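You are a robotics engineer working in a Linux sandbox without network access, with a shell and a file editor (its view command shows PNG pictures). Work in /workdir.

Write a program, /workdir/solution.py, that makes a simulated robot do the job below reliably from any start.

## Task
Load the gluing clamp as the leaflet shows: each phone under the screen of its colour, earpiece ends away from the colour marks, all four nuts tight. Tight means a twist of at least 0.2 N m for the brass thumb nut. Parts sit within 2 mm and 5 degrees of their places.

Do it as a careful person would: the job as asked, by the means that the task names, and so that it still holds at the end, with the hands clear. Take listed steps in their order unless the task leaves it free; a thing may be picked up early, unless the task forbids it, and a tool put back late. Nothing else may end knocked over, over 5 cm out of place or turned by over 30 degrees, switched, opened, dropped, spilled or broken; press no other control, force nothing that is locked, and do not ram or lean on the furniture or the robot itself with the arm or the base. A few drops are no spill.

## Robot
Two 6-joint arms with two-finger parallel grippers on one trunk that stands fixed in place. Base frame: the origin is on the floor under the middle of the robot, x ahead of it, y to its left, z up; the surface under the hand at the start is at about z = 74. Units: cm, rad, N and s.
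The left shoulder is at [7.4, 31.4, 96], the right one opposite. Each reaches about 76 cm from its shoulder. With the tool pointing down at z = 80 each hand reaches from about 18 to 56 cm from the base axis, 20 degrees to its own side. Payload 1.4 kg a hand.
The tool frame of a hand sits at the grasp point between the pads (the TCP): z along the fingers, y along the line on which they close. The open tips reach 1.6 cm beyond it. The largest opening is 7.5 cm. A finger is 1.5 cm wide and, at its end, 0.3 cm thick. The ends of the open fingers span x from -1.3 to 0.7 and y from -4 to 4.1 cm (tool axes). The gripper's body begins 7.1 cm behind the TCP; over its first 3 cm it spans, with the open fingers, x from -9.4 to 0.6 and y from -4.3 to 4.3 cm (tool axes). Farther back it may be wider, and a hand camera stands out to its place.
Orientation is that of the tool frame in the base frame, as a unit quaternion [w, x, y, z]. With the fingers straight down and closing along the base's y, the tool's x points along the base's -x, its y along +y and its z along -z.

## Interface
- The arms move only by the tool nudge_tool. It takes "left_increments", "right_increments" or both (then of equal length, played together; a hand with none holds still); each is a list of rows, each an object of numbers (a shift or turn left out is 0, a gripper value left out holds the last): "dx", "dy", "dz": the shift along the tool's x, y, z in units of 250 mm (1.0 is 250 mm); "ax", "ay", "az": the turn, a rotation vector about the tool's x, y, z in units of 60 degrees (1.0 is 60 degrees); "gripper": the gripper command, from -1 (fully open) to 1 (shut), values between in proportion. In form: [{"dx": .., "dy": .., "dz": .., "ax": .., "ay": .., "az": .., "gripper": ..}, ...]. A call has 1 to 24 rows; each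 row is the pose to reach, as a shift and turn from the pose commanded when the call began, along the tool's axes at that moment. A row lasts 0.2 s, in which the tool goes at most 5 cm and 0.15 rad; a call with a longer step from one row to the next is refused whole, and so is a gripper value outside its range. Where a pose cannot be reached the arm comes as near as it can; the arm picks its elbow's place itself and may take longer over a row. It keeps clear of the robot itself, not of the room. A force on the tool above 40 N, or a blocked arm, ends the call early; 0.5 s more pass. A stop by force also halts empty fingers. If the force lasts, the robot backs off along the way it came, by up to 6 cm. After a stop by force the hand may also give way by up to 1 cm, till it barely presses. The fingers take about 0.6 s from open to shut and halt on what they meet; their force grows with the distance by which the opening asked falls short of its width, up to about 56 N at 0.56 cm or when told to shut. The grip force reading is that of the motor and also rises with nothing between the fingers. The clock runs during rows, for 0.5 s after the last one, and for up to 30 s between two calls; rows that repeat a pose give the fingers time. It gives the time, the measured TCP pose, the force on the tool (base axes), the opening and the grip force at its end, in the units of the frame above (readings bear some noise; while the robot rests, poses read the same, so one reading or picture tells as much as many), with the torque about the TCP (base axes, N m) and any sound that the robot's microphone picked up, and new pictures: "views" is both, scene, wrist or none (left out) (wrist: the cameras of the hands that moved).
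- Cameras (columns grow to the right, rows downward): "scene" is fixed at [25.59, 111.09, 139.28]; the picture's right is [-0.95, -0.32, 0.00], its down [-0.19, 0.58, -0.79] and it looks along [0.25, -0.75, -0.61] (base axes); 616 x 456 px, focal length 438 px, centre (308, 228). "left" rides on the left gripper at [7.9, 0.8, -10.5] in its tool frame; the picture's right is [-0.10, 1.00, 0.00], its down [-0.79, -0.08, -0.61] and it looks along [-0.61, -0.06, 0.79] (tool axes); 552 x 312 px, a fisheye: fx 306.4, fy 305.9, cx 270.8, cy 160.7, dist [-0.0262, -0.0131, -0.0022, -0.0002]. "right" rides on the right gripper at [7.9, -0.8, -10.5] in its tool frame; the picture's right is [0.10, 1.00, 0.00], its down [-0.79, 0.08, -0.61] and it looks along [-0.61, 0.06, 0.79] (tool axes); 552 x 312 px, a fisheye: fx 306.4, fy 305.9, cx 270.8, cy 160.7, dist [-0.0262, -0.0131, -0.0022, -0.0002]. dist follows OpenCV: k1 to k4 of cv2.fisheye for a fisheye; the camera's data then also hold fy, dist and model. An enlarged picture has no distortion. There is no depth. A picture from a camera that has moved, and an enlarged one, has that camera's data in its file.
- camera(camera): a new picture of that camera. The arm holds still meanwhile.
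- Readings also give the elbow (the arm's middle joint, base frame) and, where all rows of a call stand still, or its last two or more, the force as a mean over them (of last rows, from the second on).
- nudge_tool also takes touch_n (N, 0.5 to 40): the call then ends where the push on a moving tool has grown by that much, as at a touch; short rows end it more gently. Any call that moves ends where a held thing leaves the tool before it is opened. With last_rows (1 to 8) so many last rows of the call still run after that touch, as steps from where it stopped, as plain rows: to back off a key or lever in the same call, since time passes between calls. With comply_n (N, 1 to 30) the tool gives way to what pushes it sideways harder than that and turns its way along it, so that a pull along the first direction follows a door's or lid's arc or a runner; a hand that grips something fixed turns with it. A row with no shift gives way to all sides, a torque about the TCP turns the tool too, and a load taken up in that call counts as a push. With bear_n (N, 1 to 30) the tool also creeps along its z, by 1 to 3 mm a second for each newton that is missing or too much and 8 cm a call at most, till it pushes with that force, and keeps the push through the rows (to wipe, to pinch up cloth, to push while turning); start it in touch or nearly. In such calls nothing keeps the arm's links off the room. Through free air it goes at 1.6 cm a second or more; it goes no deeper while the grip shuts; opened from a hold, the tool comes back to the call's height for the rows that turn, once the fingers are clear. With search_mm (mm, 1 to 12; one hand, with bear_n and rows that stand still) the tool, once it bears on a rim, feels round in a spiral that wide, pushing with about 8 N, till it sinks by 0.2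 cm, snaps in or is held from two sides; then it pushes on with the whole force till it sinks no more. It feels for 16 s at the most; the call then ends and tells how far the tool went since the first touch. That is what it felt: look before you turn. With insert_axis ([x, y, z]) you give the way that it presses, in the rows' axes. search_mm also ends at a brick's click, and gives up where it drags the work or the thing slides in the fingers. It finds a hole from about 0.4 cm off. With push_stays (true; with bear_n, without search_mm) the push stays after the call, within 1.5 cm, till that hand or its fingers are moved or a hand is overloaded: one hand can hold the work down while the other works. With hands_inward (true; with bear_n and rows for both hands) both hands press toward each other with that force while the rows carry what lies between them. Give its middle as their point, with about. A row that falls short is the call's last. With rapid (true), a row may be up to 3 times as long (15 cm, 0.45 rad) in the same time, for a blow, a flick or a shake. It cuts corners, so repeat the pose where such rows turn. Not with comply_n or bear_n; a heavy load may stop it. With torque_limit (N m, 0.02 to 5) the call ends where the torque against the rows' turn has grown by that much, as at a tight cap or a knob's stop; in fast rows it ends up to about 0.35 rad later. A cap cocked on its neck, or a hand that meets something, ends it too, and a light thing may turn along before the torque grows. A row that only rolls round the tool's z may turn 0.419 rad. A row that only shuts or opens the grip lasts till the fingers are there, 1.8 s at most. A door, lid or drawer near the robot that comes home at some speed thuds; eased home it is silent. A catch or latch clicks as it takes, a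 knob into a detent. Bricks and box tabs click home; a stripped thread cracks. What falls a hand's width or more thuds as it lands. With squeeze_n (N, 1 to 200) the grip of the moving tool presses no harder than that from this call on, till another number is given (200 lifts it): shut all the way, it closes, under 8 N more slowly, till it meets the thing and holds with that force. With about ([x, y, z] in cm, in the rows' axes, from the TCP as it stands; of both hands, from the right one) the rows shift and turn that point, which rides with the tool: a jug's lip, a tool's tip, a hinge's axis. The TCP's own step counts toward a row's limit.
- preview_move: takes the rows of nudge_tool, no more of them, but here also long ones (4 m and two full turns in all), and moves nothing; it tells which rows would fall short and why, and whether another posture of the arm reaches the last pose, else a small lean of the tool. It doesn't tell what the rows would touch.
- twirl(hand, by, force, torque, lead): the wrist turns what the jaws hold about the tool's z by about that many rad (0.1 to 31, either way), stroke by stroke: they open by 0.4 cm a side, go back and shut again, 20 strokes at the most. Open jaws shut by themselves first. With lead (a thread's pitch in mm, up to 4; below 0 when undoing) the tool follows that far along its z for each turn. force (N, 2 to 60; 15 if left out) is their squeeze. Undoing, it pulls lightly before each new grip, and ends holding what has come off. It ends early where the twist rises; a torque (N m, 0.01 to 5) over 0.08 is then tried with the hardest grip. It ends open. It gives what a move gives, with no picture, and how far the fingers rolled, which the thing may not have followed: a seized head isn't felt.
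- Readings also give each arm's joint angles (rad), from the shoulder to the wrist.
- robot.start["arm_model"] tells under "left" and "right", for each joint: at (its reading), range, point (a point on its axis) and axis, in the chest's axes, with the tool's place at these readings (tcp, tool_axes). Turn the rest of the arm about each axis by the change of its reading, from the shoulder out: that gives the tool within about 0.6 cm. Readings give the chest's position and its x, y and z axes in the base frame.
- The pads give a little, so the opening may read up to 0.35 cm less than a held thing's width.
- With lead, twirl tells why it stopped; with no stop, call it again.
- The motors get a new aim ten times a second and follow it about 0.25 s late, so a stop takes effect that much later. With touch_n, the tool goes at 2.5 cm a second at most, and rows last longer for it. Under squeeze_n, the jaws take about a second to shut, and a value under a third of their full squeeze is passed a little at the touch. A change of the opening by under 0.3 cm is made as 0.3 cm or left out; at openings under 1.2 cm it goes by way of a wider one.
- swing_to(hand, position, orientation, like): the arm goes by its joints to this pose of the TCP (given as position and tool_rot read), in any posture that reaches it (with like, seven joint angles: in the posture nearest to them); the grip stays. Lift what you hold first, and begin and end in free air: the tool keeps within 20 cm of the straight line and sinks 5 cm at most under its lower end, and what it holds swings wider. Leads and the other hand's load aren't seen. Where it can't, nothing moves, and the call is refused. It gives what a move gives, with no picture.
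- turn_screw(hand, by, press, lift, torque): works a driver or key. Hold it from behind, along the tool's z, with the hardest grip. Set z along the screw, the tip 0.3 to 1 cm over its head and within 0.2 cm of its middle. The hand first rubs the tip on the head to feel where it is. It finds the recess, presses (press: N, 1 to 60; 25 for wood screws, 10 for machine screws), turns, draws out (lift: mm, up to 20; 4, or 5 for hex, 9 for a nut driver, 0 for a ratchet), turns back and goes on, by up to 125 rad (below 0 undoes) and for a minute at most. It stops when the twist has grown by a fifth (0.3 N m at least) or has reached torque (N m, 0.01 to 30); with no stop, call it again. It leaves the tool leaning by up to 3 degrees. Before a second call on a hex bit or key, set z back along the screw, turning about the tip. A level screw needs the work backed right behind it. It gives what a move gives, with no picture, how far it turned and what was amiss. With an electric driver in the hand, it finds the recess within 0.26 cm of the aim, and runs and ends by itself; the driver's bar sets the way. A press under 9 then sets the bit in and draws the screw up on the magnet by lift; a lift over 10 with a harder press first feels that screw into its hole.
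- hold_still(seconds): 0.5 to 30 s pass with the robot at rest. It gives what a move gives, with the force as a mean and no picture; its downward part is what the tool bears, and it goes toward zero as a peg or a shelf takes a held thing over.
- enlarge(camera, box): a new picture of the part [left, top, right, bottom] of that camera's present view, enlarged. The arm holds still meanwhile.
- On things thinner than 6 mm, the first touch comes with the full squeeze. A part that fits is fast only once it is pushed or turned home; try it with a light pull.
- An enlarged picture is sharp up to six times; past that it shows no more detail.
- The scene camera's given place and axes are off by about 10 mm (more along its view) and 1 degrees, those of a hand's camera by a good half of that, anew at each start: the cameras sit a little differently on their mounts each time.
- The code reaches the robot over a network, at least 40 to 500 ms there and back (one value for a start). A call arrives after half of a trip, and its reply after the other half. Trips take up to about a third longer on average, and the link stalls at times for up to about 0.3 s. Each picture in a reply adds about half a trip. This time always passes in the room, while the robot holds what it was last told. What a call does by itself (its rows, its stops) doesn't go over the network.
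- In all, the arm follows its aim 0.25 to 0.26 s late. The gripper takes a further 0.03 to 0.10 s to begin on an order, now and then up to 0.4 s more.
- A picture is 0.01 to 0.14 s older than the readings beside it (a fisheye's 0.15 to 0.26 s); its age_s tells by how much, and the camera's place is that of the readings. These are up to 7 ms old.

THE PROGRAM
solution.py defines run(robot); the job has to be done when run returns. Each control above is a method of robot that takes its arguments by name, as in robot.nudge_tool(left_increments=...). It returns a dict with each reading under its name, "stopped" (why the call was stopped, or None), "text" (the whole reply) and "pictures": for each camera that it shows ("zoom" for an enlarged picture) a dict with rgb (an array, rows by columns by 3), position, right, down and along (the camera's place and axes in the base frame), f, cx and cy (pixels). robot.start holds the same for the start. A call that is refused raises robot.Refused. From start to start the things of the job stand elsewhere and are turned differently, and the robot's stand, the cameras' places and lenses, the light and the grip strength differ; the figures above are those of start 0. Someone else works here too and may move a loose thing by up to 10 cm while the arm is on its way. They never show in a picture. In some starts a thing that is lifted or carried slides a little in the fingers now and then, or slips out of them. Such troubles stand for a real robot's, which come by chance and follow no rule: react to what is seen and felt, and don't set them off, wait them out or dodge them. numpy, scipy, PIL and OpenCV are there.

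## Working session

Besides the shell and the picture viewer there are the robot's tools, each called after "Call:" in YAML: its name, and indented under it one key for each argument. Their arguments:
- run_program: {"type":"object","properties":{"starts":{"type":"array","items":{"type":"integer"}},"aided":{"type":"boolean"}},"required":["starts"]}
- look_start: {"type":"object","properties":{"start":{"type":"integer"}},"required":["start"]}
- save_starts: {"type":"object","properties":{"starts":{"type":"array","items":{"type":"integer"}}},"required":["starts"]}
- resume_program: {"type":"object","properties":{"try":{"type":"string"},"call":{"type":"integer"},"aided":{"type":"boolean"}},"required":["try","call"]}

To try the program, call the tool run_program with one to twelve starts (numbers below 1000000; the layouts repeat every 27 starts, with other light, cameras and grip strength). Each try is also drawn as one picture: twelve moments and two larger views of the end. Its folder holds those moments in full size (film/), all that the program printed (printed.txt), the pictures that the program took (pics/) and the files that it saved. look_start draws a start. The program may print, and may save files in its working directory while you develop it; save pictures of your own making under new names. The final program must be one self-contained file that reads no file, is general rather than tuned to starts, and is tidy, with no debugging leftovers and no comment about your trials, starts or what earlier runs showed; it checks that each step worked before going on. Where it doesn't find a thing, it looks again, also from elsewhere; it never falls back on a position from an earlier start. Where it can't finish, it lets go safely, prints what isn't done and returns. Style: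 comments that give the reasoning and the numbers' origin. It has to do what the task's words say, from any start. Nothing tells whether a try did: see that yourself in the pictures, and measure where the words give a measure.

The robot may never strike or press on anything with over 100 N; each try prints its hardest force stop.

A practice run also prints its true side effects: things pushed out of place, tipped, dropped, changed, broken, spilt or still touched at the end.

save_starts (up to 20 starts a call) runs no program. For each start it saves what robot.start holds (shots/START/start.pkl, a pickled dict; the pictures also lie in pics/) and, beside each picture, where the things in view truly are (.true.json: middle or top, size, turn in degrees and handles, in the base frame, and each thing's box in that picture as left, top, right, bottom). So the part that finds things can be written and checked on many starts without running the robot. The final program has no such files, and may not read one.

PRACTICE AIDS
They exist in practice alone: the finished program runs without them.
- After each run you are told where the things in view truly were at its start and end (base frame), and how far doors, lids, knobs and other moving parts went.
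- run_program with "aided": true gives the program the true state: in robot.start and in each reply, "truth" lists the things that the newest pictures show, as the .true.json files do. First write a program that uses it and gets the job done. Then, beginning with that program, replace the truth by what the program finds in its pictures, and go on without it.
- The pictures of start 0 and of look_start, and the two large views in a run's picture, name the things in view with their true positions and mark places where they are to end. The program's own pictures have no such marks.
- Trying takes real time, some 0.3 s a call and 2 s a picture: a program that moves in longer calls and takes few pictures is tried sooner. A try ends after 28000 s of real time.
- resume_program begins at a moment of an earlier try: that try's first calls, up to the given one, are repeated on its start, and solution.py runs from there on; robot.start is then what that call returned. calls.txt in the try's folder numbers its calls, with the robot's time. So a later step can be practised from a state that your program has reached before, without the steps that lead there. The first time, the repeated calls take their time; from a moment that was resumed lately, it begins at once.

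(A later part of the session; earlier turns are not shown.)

```bash
cd /workdir && cat src/50_arm*
```

```text
class Trouble(Exception):
    """A step did not work out."""


def tool_axes(yaw, tilt=0.0, lean=0.0):
    """Fingers down, the camera looking along `yaw`; `tilt` swings the tips that way, `lean` to its left."""
    return turn(z=yaw) @ turn(y=-tilt) @ turn(x=lean) @ turn(y=np.pi)


class Arm:
    """Commands an arm in joint space, since its friction and its errors are those of the joints."""

    # Measured friction, in degrees of command: a sliding joint trails by LAG, and a resting one
    # begins to move under a pulse of one row of KICK. Both are corrected as the arm is used.
    LAG = np.array([0.35, 1.5, 1.1, 0.8, 0.6, 0.8]) * DEG
    KICK = np.array([1.2, 3.2, 1.6, 1.2, 1.25, 1.3]) * DEG

    def __init__(self, robot, side):
        self.robot, self.side, self.chain = robot, side, Chain(robot.start, side)
        self.lag, self.kick = np.array([self.LAG] * 2), np.array([self.KICK] * 2)
        self.errors, self.aim, self.mat = np.zeros(15), None, None
        self.take(robot.start)
        # The mount as the robot takes it to be, and as measured against the fingers.
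        self.mount = self.given_mount = inv(self.T) @ camera_pose(robot.start['pictures'][side])

    def take(self, reply):
        """The joint readings are rounded to 0.001 rad; the position reading refines them."""
        self.reply, self.opening = reply, reply[self.side + '_opening']
        q = self.chain.angles(reply[self.side + '_joint angles'])
        J, miss = self.chain.jacobian(q)[:3], reply[self.side + '_position'] - self.chain.forward(q)[:3, 3]
        self.q = q + J.T @ np.linalg.solve(J @ J.T + 1000 * np.eye(3), miss)

    # The readings' errors: an offset at each joint, sag at the three pitch joints that grows with
    # the hand's distance from them, and a small turn and shift of the hand.
    def bend(self, q, errors):
        out = self.chain.pivots(q).imag
        return errors[:6] + np.r_[0, errors[6:9] * (out[3] - out[:3]) / 30, 0, 0]

    def true(self, q, errors=None):
        errors = self.errors if errors is None else errors
        return self.chain.forward(q + self.bend(q, errors)) @ pose(errors[12:], rot(errors[9:12]))

    def solve(self, T):
        q = self.chain.inverse(T @ inv(pose(self.errors[12:], rot(self.errors[9:12]))))
        return q - self.bend(q - self.errors[:6], self.errors)

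    @property
    def T(self):
        return self.true(self.q)

    def slack(self, q):
        """How far the joints are from their ends, less room to command past the friction, in rad.

        The elbow keeps a bend of 0.3 rad, which costs only 0.6 cm of reach.
        """
        straight = -np.angle(self.chain.links[1] / self.chain.links[0])
        return min((q - self.chain.low).min() - 0.04, (self.chain.high - q).min() - 0.04, q[2] - straight - 0.3)

    def reaches(self, T):
        return self.slack(self.solve(T)) > 0

    def within_reach(self, T):
        """The pose, drawn toward the arm's base as far as it has to be."""
        inward = unit((self.chain.base - T[:3, 3]) * (1, 1, 0))
        return next((P for P in (shift(*d * inward) @ T for d in np.arange(0, 20, 0.5)) if self.reaches(P)), T)

    def polar(self, azimuth, radius, z, yaw=0, tilt=0):
        """A pose about the arm's base; angles are in degrees, toward the robot's middle."""
        inward = -np.sign(self.chain.base[1]) * DEG
        return (pose(self.chain.base) @ turn(z=inward * azimuth) @ shift(radius, 0, z)
                @ tool_axes(inward * yaw, tilt * DEG))

    def bearing(self, point):
        x, y = (point - self.chain.base)[:2]
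        return np.arctan2(y, x)

    def view(self, point, distance, yaw, tilt=0.0):
        """A pose that shows the point in the free part of the picture, 0.2 rad above the fingertips."""
        axes = tool_axes(yaw, tilt)
        return self.within_reach(pose(point) @ axes @ pose(-apply(self.mount, distance * unit(np.array([0, -0.2, 1])))))

    def sync(self):
        """Rows count from the commanded pose, which is unknown after a stop; this sets it anew."""
        T = self.chain.forward(self.q)
        self.aim, (x, y, z, w) = self.q, Rotation.from_matrix(T[:3, :3]).as_quat()
        with suppress(self.robot.Refused):
            self.take(self.robot.swing_to(hand=self.side, position=T[:3, 3].tolist(), orientation=[w, x, y, z]))

    def row(self, aim):
        step = inv(self.chain.forward(self.aim)) @ self.chain.forward(aim)
        values = np.r_[step[:3, 3] / 25, rotvec(step[:3, :3]) / (60 * DEG)].tolist()
        return dict(zip(('dx', 'dy', 'dz', 'ax', 'ay', 'az'), values))

    def play(self, aims, opening=None, **options):
        """One row for each set of joint angles, or more where a step would be too long."""
        if self.aim is None:
            self.sync()
        steps = [self.aim]
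        for aim in np.clip(aims, self.chain.low + 0.005, self.chain.high - 0.005):
            d = gap(self.chain.forward(steps[-1]), self.chain.forward(aim))
            steps += list(np.linspace(steps[-1], aim, int(max(norm(d[:3]) / 4.5, norm(d[3:]) / 0.14)) + 2)[1:])
        jaws = {} if opening is None else {'gripper': float(np.clip(1 - opening / 3.75, -1, 1))}
        for first in range(1, len(steps), 24):
            part = steps[first:first + 24]
            rows = [{**self.row(aim), **jaws} for aim in part]
            self.take(self.robot.nudge_tool(**{self.side + '_increments': rows}, **options))
            fault = self.reply['stopped'] or [text for key, text in self.reply.items() if 'out of reach' in key]
            self.aim = None if fault else part[-1]
            if fault:
                raise Trouble(f'the {self.side} arm stopped: {fault}')

    def path(self, a, b, speed):
        """Rows from a to b: the TCP goes straight, eased at both ends, and turns as the joints would."""
        A, B = self.true(a), self.true(b)
        swing = np.abs(b - a)
        n = int(1.5 * max(norm(B[:3, 3] - A[:3, 3]) / speed, norm(swing[[0, 4, 5]]) / 0.14,
                          abs((b - a)[1:4].sum()) / 0.14)) + 2
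        rows = []
        for t in (1 - np.cos(np.pi * np.arange(1, n) / n)) / 2:
            T = self.true(a + t * (b - a))
            q = self.solve(pose(A[:3, 3] + t * (B - A)[:3, 3], T[:3, :3]))
            rows.append(q if self.slack(q) > -0.1 else a + t * (b - a))
        return rows + [b]

    def lead(self, rows):
        """Adds the lag to each joint in the sense in which it last turned; also gives the last senses."""
        aims, mark, sense = [], self.q, np.zeros(6)
        for q in rows:
            turned = np.abs(q - mark) > 0.1 * DEG
            sense, mark = np.where(turned, np.sign(q - mark), sense), np.where(turned, q, mark)
            aims.append(q + sense * self.lag[(sense > 0).astype(int), range(6)])
        return aims, sense

    def rows_through(self, goals, speed):
        rows = [self.q]
        for goal in goals:
            q = self.solve(goal)
            if self.slack(q) < -0.12:
                raise Trouble(f'the {self.side} arm does not reach {goal[:3, 3].round(1)}')
            rows += self.path(rows[-1], q, speed)
        return rows[1:]

    def follow(self, rows, **options):
        """Runs through the joint angles and comes to rest."""
        track = np.array([self.q, *rows])
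        aims, sense = self.lead(rows)
        self.play(aims + aims[-1:] * 2, **options)
        # A joint that ends on a long turn in one sense shows its lag in that sense.
        for j in np.flatnonzero(sense * (track[-1] - track[-4:][0]) > 2 * DEG):
            self.lag[int(sense[j] > 0), j] += 0.25 * np.clip(sense[j] * (track[-1] - self.q)[j], -0.5 * DEG, 0.5 * DEG)

    def go(self, *goals, speed=4.0, **options):
        """Moves through the poses at up to `speed` cm a row."""
        rows = self.rows_through(goals, speed)
        try:
            self.follow(rows, **options)
        except Trouble:
            # A row on the way that fell short of the robot's own body does no harm if the goal is reached.
            if self.reply['stopped']:
                raise
            self.follow(self.rows_through(goals[-1:], speed), **options)
        note('go', self.side, rows[-1], 'miss', (self.q - rows[-1]) / DEG, gap(goals[-1], self.T)[:3])  # dev

    def pulse(self, turns):
        """Turns joints by less than their friction: a pulse moves one by about half its excess."""
        before, sense = self.q, np.sign(turns)
        which = (sense > 0).astype(int), range(6)
        self.play([before + sense * self.kick[which] + turns / 0.55, before, before])
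        short = sense * (turns - (self.q - before))
        stuck = sense * (self.q - before) < 0.04 * DEG
        self.kick[which] += np.where(stuck & (sense != 0), 0.12 * DEG, np.clip(0.6 * short, -0.15 * DEG, 0.1 * DEG))
        note('pulse', turns / DEG, (self.q - before) / DEG)  # dev

    def turns_to(self, held, goal):
        """Turns of the shoulder and the wrist that give a frame on the tool the goal's place and heading."""
        T, joints, turns = self.T @ held, [1, 3, 4, 5], np.zeros(6)
        J = np.array([gap(T, self.true(self.q + d) @ held) for d in 1e-4 * np.eye(6)[joints]]).T / 1e-4
        turns[joints] = np.linalg.solve(J[[0, 1, 2, 5]], gap(T, goal)[[0, 1, 2, 5]])
        return turns

    def trim(self, held, goal, within):
        """Sets the wrist so that the shoulder alone will land the frame `within` cm of the goal.

        Tells whether the wrist had to move.
        """
        target = self.q + self.turns_to(held, goal)
        for count in range(5):
            # The levers, in cm, by which the wrist's joints move the ends of a part.
            turns = (target - self.q) * (np.abs(target - self.q) * (0, 0, 0, 30, 24, 12) > within)
            if not turns.any():
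                break
            self.pulse(turns.clip(-3 * DEG, 3 * DEG))
        return count > 0

    def lower(self, depth):
        """Sinks by the shoulder alone, a little past the depth: the soft arm then presses with 1 to 3 N."""
        drop = self.T[2, 3] - self.true(self.q + (0, 0.01, 0, 0, 0, 0))[2, 3]
        # From rest, the shoulder needs 0.8 degrees more than its lag to set off.
        push = np.eye(6)[1] * (max(0.01 * depth / drop + 0.3 * DEG, 0.9 * DEG) + self.lag[1, 1])
        before = self.T  # dev
        self.play(self.q + np.outer((0.5, 0.7, 0.85, 1, 1, 1), push))
        note('lower', depth, push[1] / DEG, gap(before, self.T), self.reply[self.side + '_ft_force'])  # dev

    def allows(self, T):
        """Whether the robot, which keeps clear of itself, has a posture for the pose."""
        if self.aim is None:
            self.sync()
        reply = self.robot.preview_move(**{self.side + '_increments': [self.row(self.solve(T))]})
        return 'no clear posture' not in reply['text']

    def relax(self):
        """Takes back the lead, so that the arm neither presses nor springs when a load goes."""
        self.play([self.q])

    def grip(self, opening, squeeze=200):
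        self.play([self.q if self.aim is None else self.aim], opening, squeeze_n=squeeze)

    def look(self, box=None):
        if box is None:
            reply, name = self.robot.camera(camera=self.side), self.side
        else:
            reply, name = self.robot.enlarge(camera=self.side, box=[int(v) for v in box]), 'zoom'
        data = reply['pictures'][name]
        self.q = self.chain.inverse(camera_pose(data) @ inv(self.given_mount))
        picture = Picture(data)
        picture.arm, picture.q, picture.opening = self, self.q, self.opening
        picture.n = LOG and LOG.n  # dev
        return self.locate(picture)

    def settle_in(self, pictures):
        """Takes the white balance from the mat, and the camera's place from the fingers in its view."""
        self.mat, fingers = mat_colour(pictures), make_fingers(self.opening)
        for picture in pictures:
            picture.T, picture.hand = self.given_mount, []
        found = max((fit(pictures, fingers, shift(x, y), 0.4, (0.5, 0.5, 0.008, 0.008))
                     for x, y in grid(-0.9, 0.9, -0.9, 0.9, 0.45)), key=lambda s: s.share)
        note('fingers', self.side, found.share, gap(np.eye(4), found.T))  # dev
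        if found.share > 0.5:
            self.mount = inv(found.T) @ self.given_mount

    def locate(self, picture):
        """Gives a picture its camera's pose by the errors as now known."""
        T = self.true(picture.q)
        picture.T, picture.mat = T @ self.mount, self.mat
        picture.hand = [(body, T) for body in finger_bodies(picture.opening)]
        return picture
```

```bash
cd /workdir && cat src/60_bench*
```

```text
# ---------------------------------------------------------------- the bench

# Spreads of a guess, as `fit` takes them: of a thing at an unknown height, and of one lying where it was seen.
LOOSE, LYING = (2.0, 2.0, 0.08, 0.1), (1.0, 0.3, 0.03, 0.1)


class Thing:
    def __init__(self, shape, T):
        self.shape, self.T = shape, T
        self.seat = None  # its pose in the bed's frame, once it is in place

    def covers(self, points, margin=0.0):
        return (np.abs(apply(inv(self.T), points)[..., :2]) < self.shape.half + margin).all(-1)

    def overlaps(self, other):
        return self.covers(other.T[:3, 3], 0.5) or other.covers(self.T[:3, 3], 0.5)


def like(shape, T, other):
    """Of the poses in which a shape looks the same as at T, the one with the nearest heading to the other."""
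    angle = heading(inv(T) @ other)
    return T @ turn(z=angle - wrap(angle, shape.period) if shape.period else angle)


class Bench:
    """Knows where the things are, in one world frame to which both arms are calibrated."""

    # Views over each arm's half of the table, as `Arm.polar` takes them, and others for a second look.
    SWEEP = [(-40, 24, 94, 25, -8), (-40, 39, 93, 20, 0), (0, 38, 92, -15, 0),
             (0, 22, 94, 0, -8), (40, 27, 94, -25, -8), (35, 40, 92, -25, 0)]
    SECOND_SWEEP = [(-55, 34, 95, 0, 0), (-45, 44, 90, 10, 10), (-25, 45, 90, 0, 10), (-20, 30, 92, -40, -5),
                    (-15, 26, 90, 70, 0), (20, 30, 92, 45, -5), (20, 45, 90, 0, 10), (50, 42, 92, 10, 0)]

    def __init__(self, robot):
        self.robot = robot
        self.left, self.right = self.arms = Arm(robot, 'left'), Arm(robot, 'right')
        self.level = 74.0  # the table's height as the task gives it; the calibration refines it
        self.bed, self.things = None, []
        self.stands = []  # where screens have been taken off their stands
        self.random = np.random.default_rng(0)

    def park(self, arm):
        rest = arm.polar(-40, 26, self.level + 21)
        if norm(arm.T[:3, 3] - rest[:3, 3]) > 5:
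            arm.go(*self.route(arm, rest))

    def travel(self, arm, goal, **options):
        """Takes an empty hand to the goal over everything; the other arm makes way first."""
        self.park(self.arms[arm is self.left])
        arm.go(*self.route(arm, goal), **options)

    def route(self, arm, goal):
        """A nut on a stud's tip reaches 8.3 cm over the table, and the fingertips 1.8 below the TCP."""
        ends, z = (arm.T, goal), self.level + 11.5
        if norm((goal - arm.T)[:2, 3]) < 2 and norm(gap(*ends)[3:]) < 0.15:
            return [goal]
        return [arm.within_reach(shift(z=z - T[2, 3]) @ T) for T in ends if T[2, 3] < z - 1] + [goal]

    def tour(self, arm, goals):
        pictures = []
        for goal in goals:
            try:
                self.travel(arm, goal, opening=7.5)
                pictures.append(arm.look())
            except Trouble as trouble:
                print('A view is left out:', trouble)
        return pictures

    def circle_round(self, arm, point):
        """Views that turn each joint differently, so that their errors can be told apart."""
        return self.tour(arm, [arm.view(point, distance, arm.bearing(point) + yaw * DEG, tilt * DEG)
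                               for distance, yaw, tilt in ((23, -55, 0), (27, -20, 25), (21, 0, 0), (23, 55, 0))])

    def detect(self, picture, shapes, trust, raised=(0,)):
        """The things of these shapes that the picture shows; of two in one place the likelier counts."""
        x, y, _ = picture.ground((270, 110), self.level)
        found = []
        for shape in shapes:
            for height in self.level + shape.top + np.array(raised):
                for T in picture.candidates(shape, shift(x, y, height), 28, COUNT.get(shape, 1) + 2):
                    seen = picture.sight(shape, T, 0.6, trust)
                    if seen.colour > 0.6:
                        seen = self.other_ways(picture, shape, seen, trust, leaning=len(raised) > 1)
                    if seen.merit > 0.76 and seen.share > 0.55 and seen.cover > 0.55 and seen.count > 20:
                        found.append((Thing(shape, seen.T), seen))
        kept = []
        for thing, seen in sorted(found, key=lambda f: -f[1].merit):
            if thing.shape is BED or not any(other.shape is not BED and thing.overlaps(other) for other, _ in kept):
                kept.append((thing, seen))
        return kept

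    @staticmethod
    def other_ways(picture, shape, seen, trust, others=(), leaning=False):
        """The templates tell neither a screen's ends apart, nor how a thing leans."""
        tries = [seen]
        if shape.kind == 'screen':
            tries.append(picture.sight(shape, seen.T @ turn(z=np.pi), 0.4, trust, others))
        if shape is NUT and seen.share < 0.9:
            middle = seen.T[:3, 3] - (0, 0, 0.3)
            tries += [picture.sight(NUT, pose(middle, rot((*axis, 0))), 0.5, (1.0, 0.3, 0.3, 0.05), others)
                      for axis in np.vstack([circle(0.6, 6), [(0, 0)]])]
        elif leaning and seen.share < 0.8:
            tries += [picture.sight(shape, T @ turn(*axis), 0.6, (1.0, 1.0, 0.2, 0.1), others)
                      for T in [s.T for s in tries] for axis in circle(0.25, 4)]
        return max(tries, key=lambda s: s.share - 0.05 * slope(s.T))

    def calibrate(self, sightings):
        """Finds the arms' errors under which all views agree on where each landmark lies flat."""
        shapes = list(dict.fromkeys(shape for _, shape, _ in sightings))
        first = {shape: seen.T for _, shape, seen in sorted(sightings, key=lambda s: s[2].merit)}
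        # What the error model leaves over is about 0.1 cm and 0.003 rad.
        floor = np.diag([0.1] * 3 + [0.003] * 3) ** 2
        # From afar a screen's ends may be mixed up; it is symmetric enough to serve all the same.
        terms = [(self.arms.index(p.arm), p.q, shapes.index(shape),
                  inv(p.arm.true(p.q)) @ like(PLATEN if shape.kind == 'screen' else shape, seen.T, first[shape]),
                  np.linalg.inv(np.linalg.cholesky(4 * seen.spread + floor))) for p, shape, seen in sightings]
        spreads = np.tile([0.04] * 6 + [0.012] * 3 + [0.008] * 3 + [0.25] * 3, 2)

        def misses(x):
            errors, places = x[:30].reshape(2, 15), x[31:].reshape(-1, 3)
            marks = [flat(u, v, x[30] + shape.top, yaw) for shape, (u, v, yaw) in zip(shapes, places)]
            out = np.array([W @ gap(marks[k], self.arms[i].true(q, errors[i]) @ T) for i, q, k, T, W in terms])
            # A landmark that was mistaken or moved must not pull the rest.
            out /= (1 + (out ** 2).sum(1, keepdims=True) / 12) ** 0.4
            return np.r_[out.ravel(), x[:30] / spreads, (x[30] - 74.0) / 0.3]
        start = np.r_[self.left.errors, self.right.errors, self.level,
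                      np.ravel([(*first[shape][:2, 3], heading(first[shape])) for shape in shapes])]
        x = least_squares(misses, start, x_scale='jac', max_nfev=30, ftol=1e-4).x
        self.left.errors, self.right.errors, self.level = x[:15], x[15:30], x[30]
        note('calibrated', x[30], '\n', x[:12] / DEG, x[12:15], '\n', x[15:27] / DEG, x[27:30], '\n', norm(misses(x)[:-31].reshape(-1, 6)))  # dev
        return {shape: flat(u, v, x[30] + shape.top, yaw) for shape, (u, v, yaw) in zip(shapes, x[31:].reshape(-1, 3))}

    def landmarks(self, pictures):
        """Sightings of the things that there is only one of."""
        shapes = [BED, *PHONE.values(), *SCREEN.values()]
        return [(picture, thing.shape, seen) for picture in pictures
                for thing, seen in self.detect(picture.arm.locate(picture), shapes, LOOSE)
                if seen.share > 0.7 and seen.merit > 0.82]

    def survey(self):
        pictures, sightings = [], []
        for arm in (self.right, self.left):
            taken = self.tour(arm, [arm.polar(*view) for view in self.SWEEP])
            arm.settle_in(taken)
            found = self.landmarks(taken)
            if len(found) < 3 or not any(shape is BED for _, shape, _ in sightings + found) and arm is self.left:
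                more = self.tour(arm, [arm.polar(*view) for view in self.SECOND_SWEEP])
                taken, found = taken + more, found + self.landmarks(more)
            # The left arm loads the bed, so it is calibrated there; the right one at the screens.
            near = [seen.T[:3, 3] for _, shape, seen in found if shape.kind == ('bed', 'screen')[arm is self.right]]
            more = self.circle_round(arm, np.median(near, axis=0)) if near else []
            pictures, sightings = pictures + taken + more, sightings + found + self.landmarks(more)
        if not any(shape is BED for _, shape, _ in sightings):
            raise Trouble('the clamp bed was not found')
        self.bed = Thing(BED, self.calibrate(sightings)[BED])
        self.take_stock(pictures, COUNT)
        for arm in self.arms:
            if self.missing(COUNT):
                self.take_stock(self.tour(arm, [arm.polar(*view) for view in self.SECOND_SWEEP]), self.missing(COUNT))

    def missing(self, shapes):
        """The shapes of which too few are known, and those that they could be taken for."""
        kinds = {shape.kind for shape in shapes if sum(t.shape is shape for t in self.things) < COUNT[shape]}
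        return [shape for shape in COUNT if shape.kind in kinds]

    def take_stock(self, pictures, shapes, trust=LYING, raised=(0,)):
        """Enters the loose things that the pictures show, in place of those that they contradict."""
        groups = []
        found = [f for picture in pictures for f in self.detect(picture.arm.locate(picture), shapes, trust, raised)]
        for thing, seen in sorted(found, key=lambda f: np.trace(f[1].spread[:3, :3]) / (f[1].merit - 0.7) ** 2):
            u, v, _ = apply(inv(self.bed.T), thing.T[:3, 3])
            # Behind the bed stands the leaflet, with drawings of all the parts.
            if u > 12 and abs(v) < 24 or not -0.8 < thing.T[2, 3] - self.level - thing.shape.thick < 7.5:
                continue
            vote = (seen.merit - 0.7) * seen.cover
            for group in groups:
                if group[1].shape is thing.shape and norm((group[1].T - thing.T)[:2, 3]) < 1.5 and (
                        thing.shape is NUT or abs(wrap(heading(group[1].T) - heading(thing.T), np.pi)) < 0.3):
                    group[0] += vote
                    break
            else:
                groups.append([vote, thing])
        stock = [thing for thing in self.things if thing.seat is not None or thing.shape not in shapes]
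        # A thing that has fallen may lie on another, but not in the place of one of its own kind.
        for thing in [group[1] for group in sorted(groups, key=lambda g: -g[0])] + self.things:
            rivals = [t for t in stock if t.shape.kind == thing.shape.kind or abs((t.T - thing.T)[2, 3]) < 0.6
                      or len(raised) == 1]
            if thing not in stock and sum(t.shape is thing.shape for t in stock) < COUNT[thing.shape] and not any(
                    thing.overlaps(t) for t in rivals):
                stock.append(thing)
        self.things = stock
        note('stock', *['\n  %s %s %.0f t%.0f v%.2f' % (g[1].shape.name, g[1].T[:3, 3], heading(g[1].T) / DEG, slope(g[1].T) / DEG, g[0]) + ' -' * (g[1] not in stock) for g in groups])  # dev

    def search(self, shapes, near=None):
        """Looks for missing things: round the place where one was last, else over the whole table."""
        if near is None:
            # Each time from other places, since glare may whiten a thing from one side.
            tours = [(arm, [arm.within_reach(arm.polar(*view + self.random.uniform(-1, 1, 5) * (8, 2, 2, 20, 5)))])
                     for sweep in (self.SECOND_SWEEP, self.SWEEP) for arm in self.arms for view in sweep]
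        else:
            arm = min(self.arms, key=lambda a: norm((near - a.chain.base)[:2]))
            tours = [(arm, [arm.view(near, distance, arm.bearing(near) + yaw * DEG)])
                     for distance, yaw in ((27, 0), (29, 50), (29, -50), (21, 20))]
        for arm, goals in tours:
            if self.missing(shapes):
                # A thing may have come to lie beside the mat, on another thing or on the bed.
                self.take_stock(self.tour(arm, goals), self.missing(shapes), LOOSE, (-0.5, 1.3, 3.2))

    def lose(self, thing):
        """Strikes a thing off, and looks for it round its last place."""
        self.things = [t for t in self.things if t is not thing]
        self.search([thing.shape], np.r_[thing.T[:2, 3], self.level + 1.5])

    def spot(self, picture, thing, radius, trust=LYING):
        """Looks for a thing within the radius of its last place, and takes the nearest good match."""
        shape, found = thing.shape, []
        others = [(t.shape.solids[0], t.T) for t in self.things if (t.T - thing.T)[2, 3] > 0.1]
        rivals = [t for t in self.things if t is not thing and t.shape.kind == shape.kind]
        yaws = heading(thing.T) + np.arange(-3, 4) * 0.6 / norm(shape.half) if radius < 5 and shape.period else None
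        guesses = picture.candidates(shape, shift(*thing.T[:3, 3]), radius, 3, others, yaws)
        for T, reach in [(thing.T, 0.15), (thing.T, 0.5)] + [(T, 0.5) for T in guesses]:
            if any(t.covers(T[:3, 3]) for t in rivals):
                continue
            seen = self.other_ways(picture, shape, picture.sight(shape, T, reach, trust, others), trust, others)
            note('  spot?', shape.name, seen.share, seen.colour, seen.cover, seen.count, gap(thing.T, seen.T))  # dev
            if seen.share > 0.55 and seen.merit > 0.66 and seen.cover > 0.35 and seen.count > 30:
                found.append(seen)
        if found:
            seen = max(found, key=lambda s: s.share + s.colour / 2 - 0.01 * norm((s.T - thing.T)[:2, 3]))
            shown(picture, shape, seen)  # dev
            note('  spot', shape.name, seen.share, seen.colour, seen.cover, seen.count, gap(thing.T, like(shape, seen.T, thing.T)))  # dev
            thing.T = like(shape, seen.T, thing.T)
        return bool(found)

    def spot_bed(self, picture):
        """Refreshes the bed's pose, and with it those of the things in place on it."""
        others = [(t.shape.solids[0], t.T) for t in self.things]
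        seen = picture.sight(BED, self.bed.T, 0.5, (0.5, 0.3, 0.015, 0.03), others)
        if seen.share < 0.7:
            tries = picture.candidates(BED, self.bed.T, 6, 2, others, np.arange(-8, 9) * 0.03)
            tries += [self.bed.T @ shift(u, v) for u, v in circle(0.5, 4)]
            seen = max([seen] + [picture.sight(BED, T, 0.5, (1.0, 0.3, 0.015, 0.05), others) for T in tries],
                       key=lambda s: s.share)
        note('  bed', seen.share, seen.count, gap(self.bed.T, seen.T), np.sqrt(np.diag(seen.spread))[:3])  # dev
        shown(picture, BED, seen)  # dev
        if seen.share < 0.5 or seen.count < 50:
            return False
        self.bed.T = seen.T
        for thing in self.things:
            if thing.seat is not None:
                thing.T = self.bed.T @ thing.seat
        return True

    def obstacles(self, but):
        """Points on everything that a hand could run into."""
        points = [apply(t.T, t.shape.skin) for t in self.things + [self.bed] if t is not but]
        points += [apply(T, STAND) for T in self.stands]
        # The robot itself, with the room that preview_move asks for: the trunk's front edge and the arms' columns.
        points.append(np.c_[np.full(100, 14.5), np.arange(-50, 50), np.full(100, 83.0)])
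        points += [arm.chain.base + prism(circle(8), z, z + 2) for arm in self.arms for z in range(84, 104, 4)]
        return np.vstack(points)
```

```bash
cd /workdir && cat src/70_hands* src/80_nuts* src/90_job*
```

```text
# ---------------------------------------------------------------- moving the parts

TIP = np.array([0.15, 0, 1.8])  # the point between the fingers that meets a table first, in the tool frame
SQUEEZE = {'phone': 20, 'screen': 12, 'pad': 6, 'platen': 20, 'bar': 50, 'nut': 20}
CLOSE_UP = (115, 0, 427, 312)  # the square of the fisheye's picture round the fingers
TILTS = np.array([0, 8, 16, 23, 29, 34, 39]) * DEG  # at 40 degrees the camera would come down to the table


def lifted(T, height):
    return shift(z=height) @ T


def pinch(depth, along, yaw, tilt):
    """The tool's pose in a part's frame, with the tips that far under its top face and ahead of its middle."""
    return shift(z=-depth) @ turn(z=yaw) @ shift(along) @ tool_axes(0, tilt) @ shift(*-TIP)


def nut_pinch(depth, yaw, tilt):
    """The pads reach 1.3 cm ahead of the tips when upright, and less the more they tilt."""
    return pinch(depth, -0.55 + 0.6 * max(tilt, 0), yaw, tilt)


@lru_cache
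def pinches(shape):
    """Ways to hold a part across its width, each with a cost, cheapest first."""
    if shape is NUT:
        ways = [((tilt / 0.7) ** 2, nut_pinch(1.1, yaw, tilt))
                for tilt in np.r_[TILTS, -TILTS[1:4], 0.8] for yaw in np.arange(0, 360, 15) * DEG]
    elif shape is BAR:
        # Tilted, and held toward its far end, a bar shows the hole in that end between the fingers.
        ways = [(((tilt - 0.4) / 0.25) ** 2 + ((along - 2) / 2) ** 2, pinch(0.9, along, yaw, tilt))
                for tilt in TILTS[2:] for along in range(-1, 5) for yaw in (0, np.pi)]
    else:
        # A hold a little short of the middle lets the camera see both ends.
        ways = [((tilt / 0.5) ** 2 + ((along + 1.3 - tilt) / 2.4) ** 2, pinch(shape.thick, along, yaw, tilt))
                for tilt in TILTS for along in np.arange(-4.3, 1.8, 0.5) for yaw in (0, np.pi)]
    return sorted(ways, key=lambda way: way[0])


def span(shape):
    """The opening to go round a part: little for the wide ones, for there is little room beside the studs."""
    return 2 * shape.half[1] + (1.6 if shape in (BAR, NUT) else 0.9)


class Hands(Bench):
    """Picks parts up and lays them down."""

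    def __init__(self, robot):
        super().__init__(robot)
        self.load = None  # the arm, the thing in its hand and where that lay
        self.failures = 0

    def room(self, T, opening, obstacles):
        """The least distance of the hand from the obstacles, but for those that the fingertips may stand on."""
        near = obstacles[norm(obstacles[:, :2] - T[:2, 3]) < 20]
        points, above = apply(inv(T), near), near[:, 2] > apply(T, TIP)[2] + 0.3
        return min(*[body.clearance(points[above]).min(initial=9) for body in finger_bodies(opening)],
                   CAMERA_BODY.clearance(points).min(initial=9),
                   apply(T, CAMERA_BODY.vertices)[:, 2].min() - self.level - 0.4)

    def pose_cost(self, arm, T, opening, obstacles):
        """How awkward a tool pose is; infinite where it is out of reach or runs into something."""
        slack = arm.slack(arm.solve(lifted(T, 1)))
        room = self.room(T, opening, obstacles) if slack > 0 else -1
        return np.inf if room < -0.15 else 3 * ramp(room, 0.7, -0.15) ** 2 + 1.5 * ramp(slack, 0.3, 0) ** 2

    @staticmethod
    def endings(arm, shape, goal, hold):
        """Poses that serve as well as the goal, each with a cost."""
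        if shape is NUT:
            yaw = arm.bearing(goal[:3, 3]) - heading(hold @ turn(y=np.pi))
            return [(abs(by) / 2, flat(*goal[:3, 3], yaw + by)) for by in (0, -0.7, 0.7)]
        # A bar's holes take the studs' tips even when it is rolled, which gains 0.45 cm of reach a degree.
        rolls = np.arange(-18, 19, 3) * DEG if shape is BAR else [0]
        return [((roll / 0.1) ** 2, goal @ turn(z=yaw) @ turn(x=roll))
                for yaw in np.arange(0, 2 * np.pi, shape.period) for roll in sorted(rolls, key=abs)]

    def best_hold(self, arm, thing, start, goal):
        """The cheapest (cost, hold, end pose) to take a thing from one pose to another, or None."""
        obstacles, opening, best = self.obstacles(thing), span(thing.shape), (np.inf,)
        ground = apply(start, thing.shape.solids[0].vertices)[:, 2].min() - 0.5 * (thing.shape is NUT)
        tips = [TIP + (x, y, 0) for x in (0, -1.1) for y in (-opening / 2, opening / 2)]
        for cost, hold in pinches(thing.shape):
            if cost > best[0]:
                break
            if apply(start @ hold, tips)[:, 2].min() < max(ground, self.level - 0.1) - 0.3:
                continue
            # After failures, chance has a say, so that the same one is not met for ever.
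            cost += self.pose_cost(arm, start @ hold, opening, obstacles) + 0.3 * self.failures * self.random.random()
            for extra, T in self.endings(arm, thing.shape, goal, hold):
                total = cost + extra + self.pose_cost(arm, T @ hold, opening, obstacles) if cost + extra < best[0] else np.inf
                if total < best[0]:
                    best = total, hold, T
        return best if best[0] < np.inf else None

    def hover(self, arm, held, goal, height):
        """Comes down onto a height over the goal; from the same side each time, the lag is the same."""
        T = goal @ inv(held)
        above = [arm.within_reach(lifted(T, height + 1.5))] * int((arm.T - T)[2, 3] < height + 1.2)
        arm.go(*above, lifted(T, height), speed=1.5)

    def approach(self, arm, thing, hold):
        """Looks at a thing from over the hold. False where it lies too differently for the plan."""
        planned, back = thing.T, min(1, thing.shape.half[0] / 6)
        self.travel(arm, arm.within_reach(lifted(planned @ hold @ shift(back, 0, -1.5), 3)), opening=span(thing.shape))
        picture = arm.look()
        if not self.spot(picture, thing, 13):
            self.lose(thing)
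            raise Trouble(f'the {thing.shape.name} was not where it had been seen')
        d = gap(planned, thing.T)
        return norm(d[:3]) < 1.2 and norm(d[3:]) < (0.25 if thing.shape is NUT else 0.12)

    def pick(self, arm, thing, hold):
        """Returns the thing's pose in the tool frame."""
        shape, back = thing.shape, inv(hold)

        def look():
            before = thing.T
            if not self.spot(arm.look(CLOSE_UP), thing, 1.5) or abs(gap(before, thing.T)[5]) > 0.2:
                raise Trouble(f'the {shape.name} does not lie between the fingers as planned')
            return (arm.T @ back - thing.T)[2, 3]
        self.hover(arm, back, thing.T, shape.thick + 0.6)
        look()
        arm.trim(back, thing.T, 0.12)
        # A screen and a nut have no table under the tips to stop them.
        arm.lower((arm.T @ back - thing.T)[2, 3] - 0.15 * (shape.kind in ('screen', 'nut')))
        height = look()
        if height > 0.4 * shape.thick:
            arm.lower(height)
            height = look()
        note('before grip', slope(hold) / DEG, gap(thing.T @ hold, arm.T))  # dev
        if height > 0.65 * shape.thick:
            raise Trouble(f'the fingers did not get down beside the {shape.name}')
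        arm.relax()
        arm.grip(0, SQUEEZE[shape.kind])
        note('gripped', arm.opening, arm.reply[arm.side + '_grip_force'], gap(thing.T @ hold, arm.T))  # dev
        if not self.holds(arm, shape):
            raise Trouble(f'the fingers missed the {shape.name}')
        self.load, held = (arm, thing, thing.T), inv(arm.T) @ thing.T
        held[1, 3] = 0
        arm.go(arm.within_reach(lifted(arm.T, 2.5)), speed=1.5)
        return self.spot_held(arm, arm.look(CLOSE_UP), thing, held, 0.3)

    @staticmethod
    def holds(arm, shape):
        """The opening reads up to 0.35 cm less than a held thing's width, and foam gives more."""
        return -(0.9 if shape is PAD else 0.45) < arm.opening - 2 * shape.half[1] < 0.2

    def spot_held(self, arm, picture, thing, held, reach=0.1):
        """Refreshes the pose in the hand: a part may slide along the fingers or tip between them."""
        if not self.holds(arm, thing.shape):
            raise Trouble(f'the {thing.shape.name} has left the fingers')
        shape = make_pad(arm.opening + 0.03) if thing.shape is PAD else thing.shape
        thing.T, trust = arm.T @ held, (0.3, 0.3, 0.05, 0.03)
        seen = picture.sight(shape, thing.T, reach, trust)
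        # A bar's long edges fit wherever it has slid to.
        if seen.share < 0.75 or shape is BAR:
            pivot = shift(apply(inv(held), TIP)[0])
            guesses = [thing.T @ pivot @ turn(y=tip) @ inv(pivot) @ shift(u, 0, w)
                       for u in (-1.2, -0.6, -0.25, 0, 0.25, 0.6, 1.2)
                       for w, tip in ((0, 0), (-0.4, 0), (0, -0.25), (0, -0.1), (0, 0.1), (0, 0.25))[:1 if seen.share > 0.75 else 6]]
            other = max((picture.sight(shape, T, 0.3, trust) for T in guesses), key=lambda s: s.share)
            seen = other if other.share > seen.share + 0.02 else seen
        note('  held', seen.share, seen.colour, seen.count, gap(thing.T, seen.T), np.sqrt(np.diag(seen.spread))[:3])  # dev
        shown(picture, thing.shape, seen)  # dev
        if seen.share < 0.5:
            raise Trouble(f'the {shape.name} is not made out in the fingers')
        thing.T = seen.T
        return inv(arm.T) @ seen.T

    def carry(self, arm, thing, held, goal):
        """As low as clears everything, and by a lane before the bed, so that a slip does no harm."""
        start, obstacles = arm.T @ held, self.obstacles(thing)
        (_, a, _), (_, b, _) = (apply(inv(self.bed.T), T[:3, 3]) for T in (start, goal))
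        lane = []
        if thing.shape not in (BAR, NUT) and abs(b) < 16 < abs(a):
            lane = [apply(self.bed.T, (u, v, 0))[:2] for u, v in ((-14, np.sign(a) * 21), (-14, b / 2), (-5, 0.7 * b))]
        for z in max(start[2, 3], goal[2, 3] + 2.3) + np.array([0, 1.5, 3, 4.5, 6, 7.5]):
            stops = [lifted(start, z - start[2, 3])] + [pose((*p, z), goal[:3, :3]) for p in lane + [goal[:2, 3]]]
            stops = [arm.within_reach(T @ inv(held)) for T in stops + [lifted(goal, 2.3)]]
            way = [arm.true(q) for q in arm.rows_through(stops, 1.5)]
            if all(self.room(T, round(arm.opening, 1), obstacles) > 0.1
                   and thing.shape.solids[0].clearance(apply(inv(T @ held), obstacles)).min() > 0.9 for T in way):
                break
        note('carry at', z)  # dev
        try:
            arm.go(*stops)
        finally:
            thing.T = arm.T @ held

    def release(self, arm, thing):
        arm.grip(span(thing.shape))
        self.load = None

    def set_down(self, arm, thing, held, goal):
        """Lays the held thing down where a few millimetres do not matter."""
        self.carry(arm, thing, held, goal)
        held = self.spot_held(arm, arm.look(CLOSE_UP), thing, held)
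        self.hover(arm, held, goal, 0.6)
        arm.trim(held, goal, 0.2)
        arm.lower((arm.T @ held - goal)[2, 3] + 0.15)
        arm.relax()
        thing.T = arm.T @ held
        self.release(arm, thing)
        self.spot(arm.look(CLOSE_UP), thing, 1.5)
        note('set down', gap(goal, thing.T) * [1, 1, 1, 57, 57, 57])  # dev
        arm.go(arm.within_reach(lifted(arm.T, 4)), speed=1.5)

    def put(self, arm, thing, held, end, seat):
        """Lands the held thing at `end`, from where it goes to its seat; both are in the bed's frame."""
        shape = thing.shape

        def look():
            nonlocal held
            picture = arm.look(CLOSE_UP)
            held = self.spot_held(arm, picture, thing, held)
            if not (self.spot_bed(picture) or self.spot_bed(arm.look())):
                raise Trouble('the bed is not made out')
            miss = gap(end, inv(self.bed.T) @ thing.T)
            note('miss', miss * [1, 1, 1, 57, 57, 57])  # dev
            return miss
        self.carry(arm, thing, held, self.bed.T @ end)
        look()
        for attempt in range(4):
            self.hover(arm, held, self.bed.T @ end, 0.6)
            miss = look()
            for _ in range(5):
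                if not arm.trim(held, self.bed.T @ end, 0.05):
                    break
                miss = look()
            arm.lower(miss[2] + 0.7 * (shape in (BAR, NUT)))
            arm.relax()
            miss = look()
            if shape in (BAR, NUT):
                # On the studs' tips it would have stayed high.
                landed = miss[2] < -0.35 and norm(miss[:2]) < 0.3
            else:
                # Tips that stand out under a screen meet the phone's rim first, up to 0.3 cm high.
                landed = norm(miss[:2]) < 0.09 + 0.02 * attempt and abs(miss[5]) < 0.02 and miss[2] < 0.4
            if landed:
                break
        else:
            raise Trouble(f'the {shape.name} does not land in its place')
        if shape is BAR and slope(end) < 0.06:
            arm.go(lifted(arm.T, seat[2, 3] + 0.2 - end[2, 3] - miss[2]), speed=0.7)
        self.release(arm, thing)
        thing.T = self.bed.T @ like(shape, seat, end)
        self.check(arm, thing, seat)
        arm.go(arm.within_reach(lifted(arm.T, 4)), speed=1.5)

    def check(self, arm, thing, seat):
        """Enters a thing as in place if a close look shows it so: within 1.5 of the 2 mm allowed."""
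        shape, picture = thing.shape, arm.look(CLOSE_UP)
        if self.spot(picture, thing, 1.5) and self.spot_bed(picture):
            place = like(shape, inv(self.bed.T) @ thing.T, seat)
            miss = gap(seat, place)
            note('CHECK', shape.name, miss * [1, 1, 1, 57, 57, 57])  # dev
            # The studs hold a bar or a nut in place, if only it is down on them.
            side, height, angle = (0.4, 0.35, 0.06) if shape in (BAR, NUT) else (0.15, 0.13, 0.035)
            if norm(miss[:2]) < side and miss[2] < height and norm(miss[3:]) < angle:
                thing.seat = place
        return thing.seat is not None


# ---------------------------------------------------------------- turning the nuts

class Nuts(Hands):
    pass


# ---------------------------------------------------------------- the job

def leaflet():
    """The leaflet's steps: for each, the parts with their seats in the bed's frame."""
    steps, w = [], 0.0
    for shapes in (PHONE, SCREEN, dict.fromkeys(COLOURS, PAD), dict.fromkeys(COLOURS, PLATEN)):
        w += shapes['gold'].thick
        steps.append([(shapes[colour], shift(0, NEST_V[colour], w)) for colour in COLOURS])
    steps.append([(BAR, flat(side * STUD_U, 0, w + BAR.thick, np.pi / 2)) for side in (-1, 1)])
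    # A nut drops 0.8 cm over a stud's tip before the threads meet.
    steps.append([(NUT, shift(su * STUD_U, sv * STUD_V, STUD_TOP + NUT.thick - 0.8)) for su, sv in CORNERS[::-1]])
    return steps


class Job(Nuts):
    def seated(self, shape, seat):
        return next((t for t in self.things
                     if t.shape is shape and t.seat is not None and norm((t.seat - seat)[:2, 3]) < 1), None)

    def landing(self, shape, seat):
        """Where the hand has to bring a part: bars and nuts to the studs' tips."""
        return self.bed.T @ (lifted(seat, STUD_TOP + shape.thick - seat[2, 3]) if shape in (BAR, NUT) else seat)

    def pairs(self, free):
        """The loose things, each with the seat for it. One that lies on the bed is in the way, and goes first."""
        loose = [t for t in self.things if t.seat is None and any(t.shape is shape for shape, _ in free)]
        for thing in loose:
            if self.bed.covers(thing.T[:3, 3]):
                return [(thing, min((seat for shape, seat in free if shape is thing.shape),
                                    key=lambda seat: norm((self.bed.T @ seat - thing.T)[:2, 3])))]
        return [(thing, next(seat for shape, seat in free if shape is thing.shape)) for thing in loose]

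    def free_spots(self, thing):
        """Poses on the mat, beside or before the bed, where a thing can be laid down for a new hold."""
        shape, obstacles = thing.shape, self.obstacles(thing)
        spots = [pose(T[:3, 3], self.bed.T[:3, :3]) for T in self.stands if shape.kind == 'screen']
        yaws = np.arange(0, shape.period or 0.1, np.pi / 6)
        spots += [self.bed.T @ flat(u, v, shape.thick - BED.thick, yaw)
                  for v in (0, 21, -21, 26, -26, 31, -31) for u in (-14, -7, 0) for yaw in yaws]
        return [T for T in spots
                if not Thing(shape, T).covers(obstacles[obstacles[:, 2] > T[2, 3] - shape.thick + 0.3], 1.5).any()]

    def relay(self, thing, seat):
        """A way to a spot from which the left arm can take the thing to its seat: (cost, arm, hold, spot)."""
        best = (np.inf,)
        for spot in self.free_spots(thing):
            onward = self.best_hold(self.left, thing, spot, self.landing(thing.shape, seat))
            for arm in self.arms if onward and onward[0] < best[0] else ():
                way = self.best_hold(arm, thing, thing.T, spot)
                if way and way[0] + onward[0] < best[0]:
                    best = way[0] + onward[0], arm, *way[1:]
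            if best[0] < 2 + self.direct_cost(thing, seat) or best[0] < np.inf and spot[2, 3] > thing.T[2, 3] - 0.4 and thing.shape.kind == 'screen':
                break
        return best if best[0] < np.inf else None

    def direct_cost(self, thing, seat):
        """What the hold costs that the seat alone asks for."""
        goal = self.landing(thing.shape, seat)
        way = self.best_hold(self.left, thing, goal, goal)
        return way[0] if way else np.inf

    def advance(self, free):
        """Brings one thing to its seat, or nearer to it."""
        pairs = self.pairs(free)
        ways = [(self.best_hold(self.left, t, t.T, self.landing(t.shape, seat)), t, seat) for t, seat in pairs]
        ways = [(*way, t, seat) for way, t, seat in ways if way]
        if ways:
            cost, hold, end, thing, seat = min(ways, key=lambda way: way[0])
            note('PLAN', thing.shape.name, thing.T[:3, 3], 'to', seat[:3, 3], 'cost', cost, 'hold', hold[:3, 3], 180 - slope(hold) / DEG, 'roll', slope(end) / DEG)  # dev
            end = inv(self.bed.T) @ end
            if self.approach(self.left, thing, hold) and not (
                    self.bed.covers(thing.T[:3, 3]) and self.check(self.left, thing, seat)):
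                self.put(self.left, thing, self.take(self.left, thing, hold), end, seat)
            return
        for thing, seat in sorted(pairs, key=lambda pair: norm((pair[0].T - self.bed.T)[:2, 3])):
            way = self.relay(thing, seat)
            if way:
                cost, arm, hold, spot = way
                note('RELAY', arm.side, thing.shape.name, thing.T[:3, 3], 'to', spot[:3, 3], heading(spot) / DEG, 'cost', cost, 'hold', hold[:3, 3], 180 - slope(hold) / DEG)  # dev
                if self.approach(arm, thing, hold):
                    self.set_down(arm, thing, self.take(arm, thing, hold), spot)
                return
        shapes = [shape for shape, _ in free]
        if not self.missing(shapes):
            raise Trouble(f'no hold is found for the {pairs[0][0].shape.name}')
        self.search(shapes)

    def take(self, arm, thing, hold):
        held = self.pick(arm, thing, hold)
        place = self.load[2]
        if thing.shape.kind == 'screen' and abs(place[2, 3] - self.level - thing.shape.top) < 0.4 and not any(
                norm((place - T)[:2, 3]) < 3 for T in self.stands):
            self.stands.append(place)
        return held

    def recover(self):
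        """Frees the hands: what is still held goes back to where it lay, what has fallen is looked for."""
        self.failures += 1
        if self.load:
            arm, thing, place = self.load
            try:
                if self.holds(arm, thing.shape):
                    held = inv(arm.T) @ thing.T
                    arm.go(arm.within_reach(lifted(arm.T, 2)), speed=1.5)
                    self.set_down(arm, thing, held, place)
            except Trouble as trouble:
                print('While laying it back:', trouble)
        for arm in self.arms:
            with suppress(Trouble):
                if arm.T[2, 3] < self.level + 11:
                    arm.grip(min(arm.opening + 1.2, 7.5))
                    arm.go(arm.within_reach(lifted(arm.T, self.level + 12 - arm.T[2, 3])), speed=2)
        if self.load:
            thing, self.load = self.load[1], None
            self.lose(thing)

    def inspect(self, step):
        """Looks over a finished step; a part that seems out of place gets a close look or is laid anew."""
        middle = apply(self.bed.T, (-1, 0, step[0][1][2, 3]))
        self.travel(self.left, self.left.view(middle, 22, heading(self.bed.T)), opening=7.5)
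        picture = self.left.look()
        self.spot_bed(picture)
        for shape, seat in step:
            thing = self.seated(shape, seat)
            found = self.spot(picture, thing, 2.0)
            miss = gap(seat, like(shape, inv(self.bed.T) @ thing.T, seat))
            note('INSPECT', shape.name, found, miss * [1, 1, 1, 57, 57, 57])  # dev
            if found and norm(miss[:2]) < 0.3 and abs(miss[5]) < 0.06:
                thing.T = self.bed.T @ thing.seat
            else:
                thing.seat = None

    def do(self, step):
        self.failures, inspected = 0, False
        for _ in range(40):
            ckpt(self, step[0][0].kind)  # dev
            free = [(shape, seat) for shape, seat in step if not self.seated(shape, seat)]
            if not free and inspected or self.failures > 8:
                break
            try:
                if free:
                    self.advance(free)
                else:
                    self.inspect(step)
                    inspected = True
            except Trouble as trouble:
                print('Trying again:', trouble)
                note('TROUBLE', trouble)  # dev
                self.recover()
        if free:
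            raise Trouble('left out: ' + ', '.join(shape.name for shape, _ in free))


def run(robot):
    job = Job(robot)
    job.survey()
    for step in leaflet():
        job.do(step)
```

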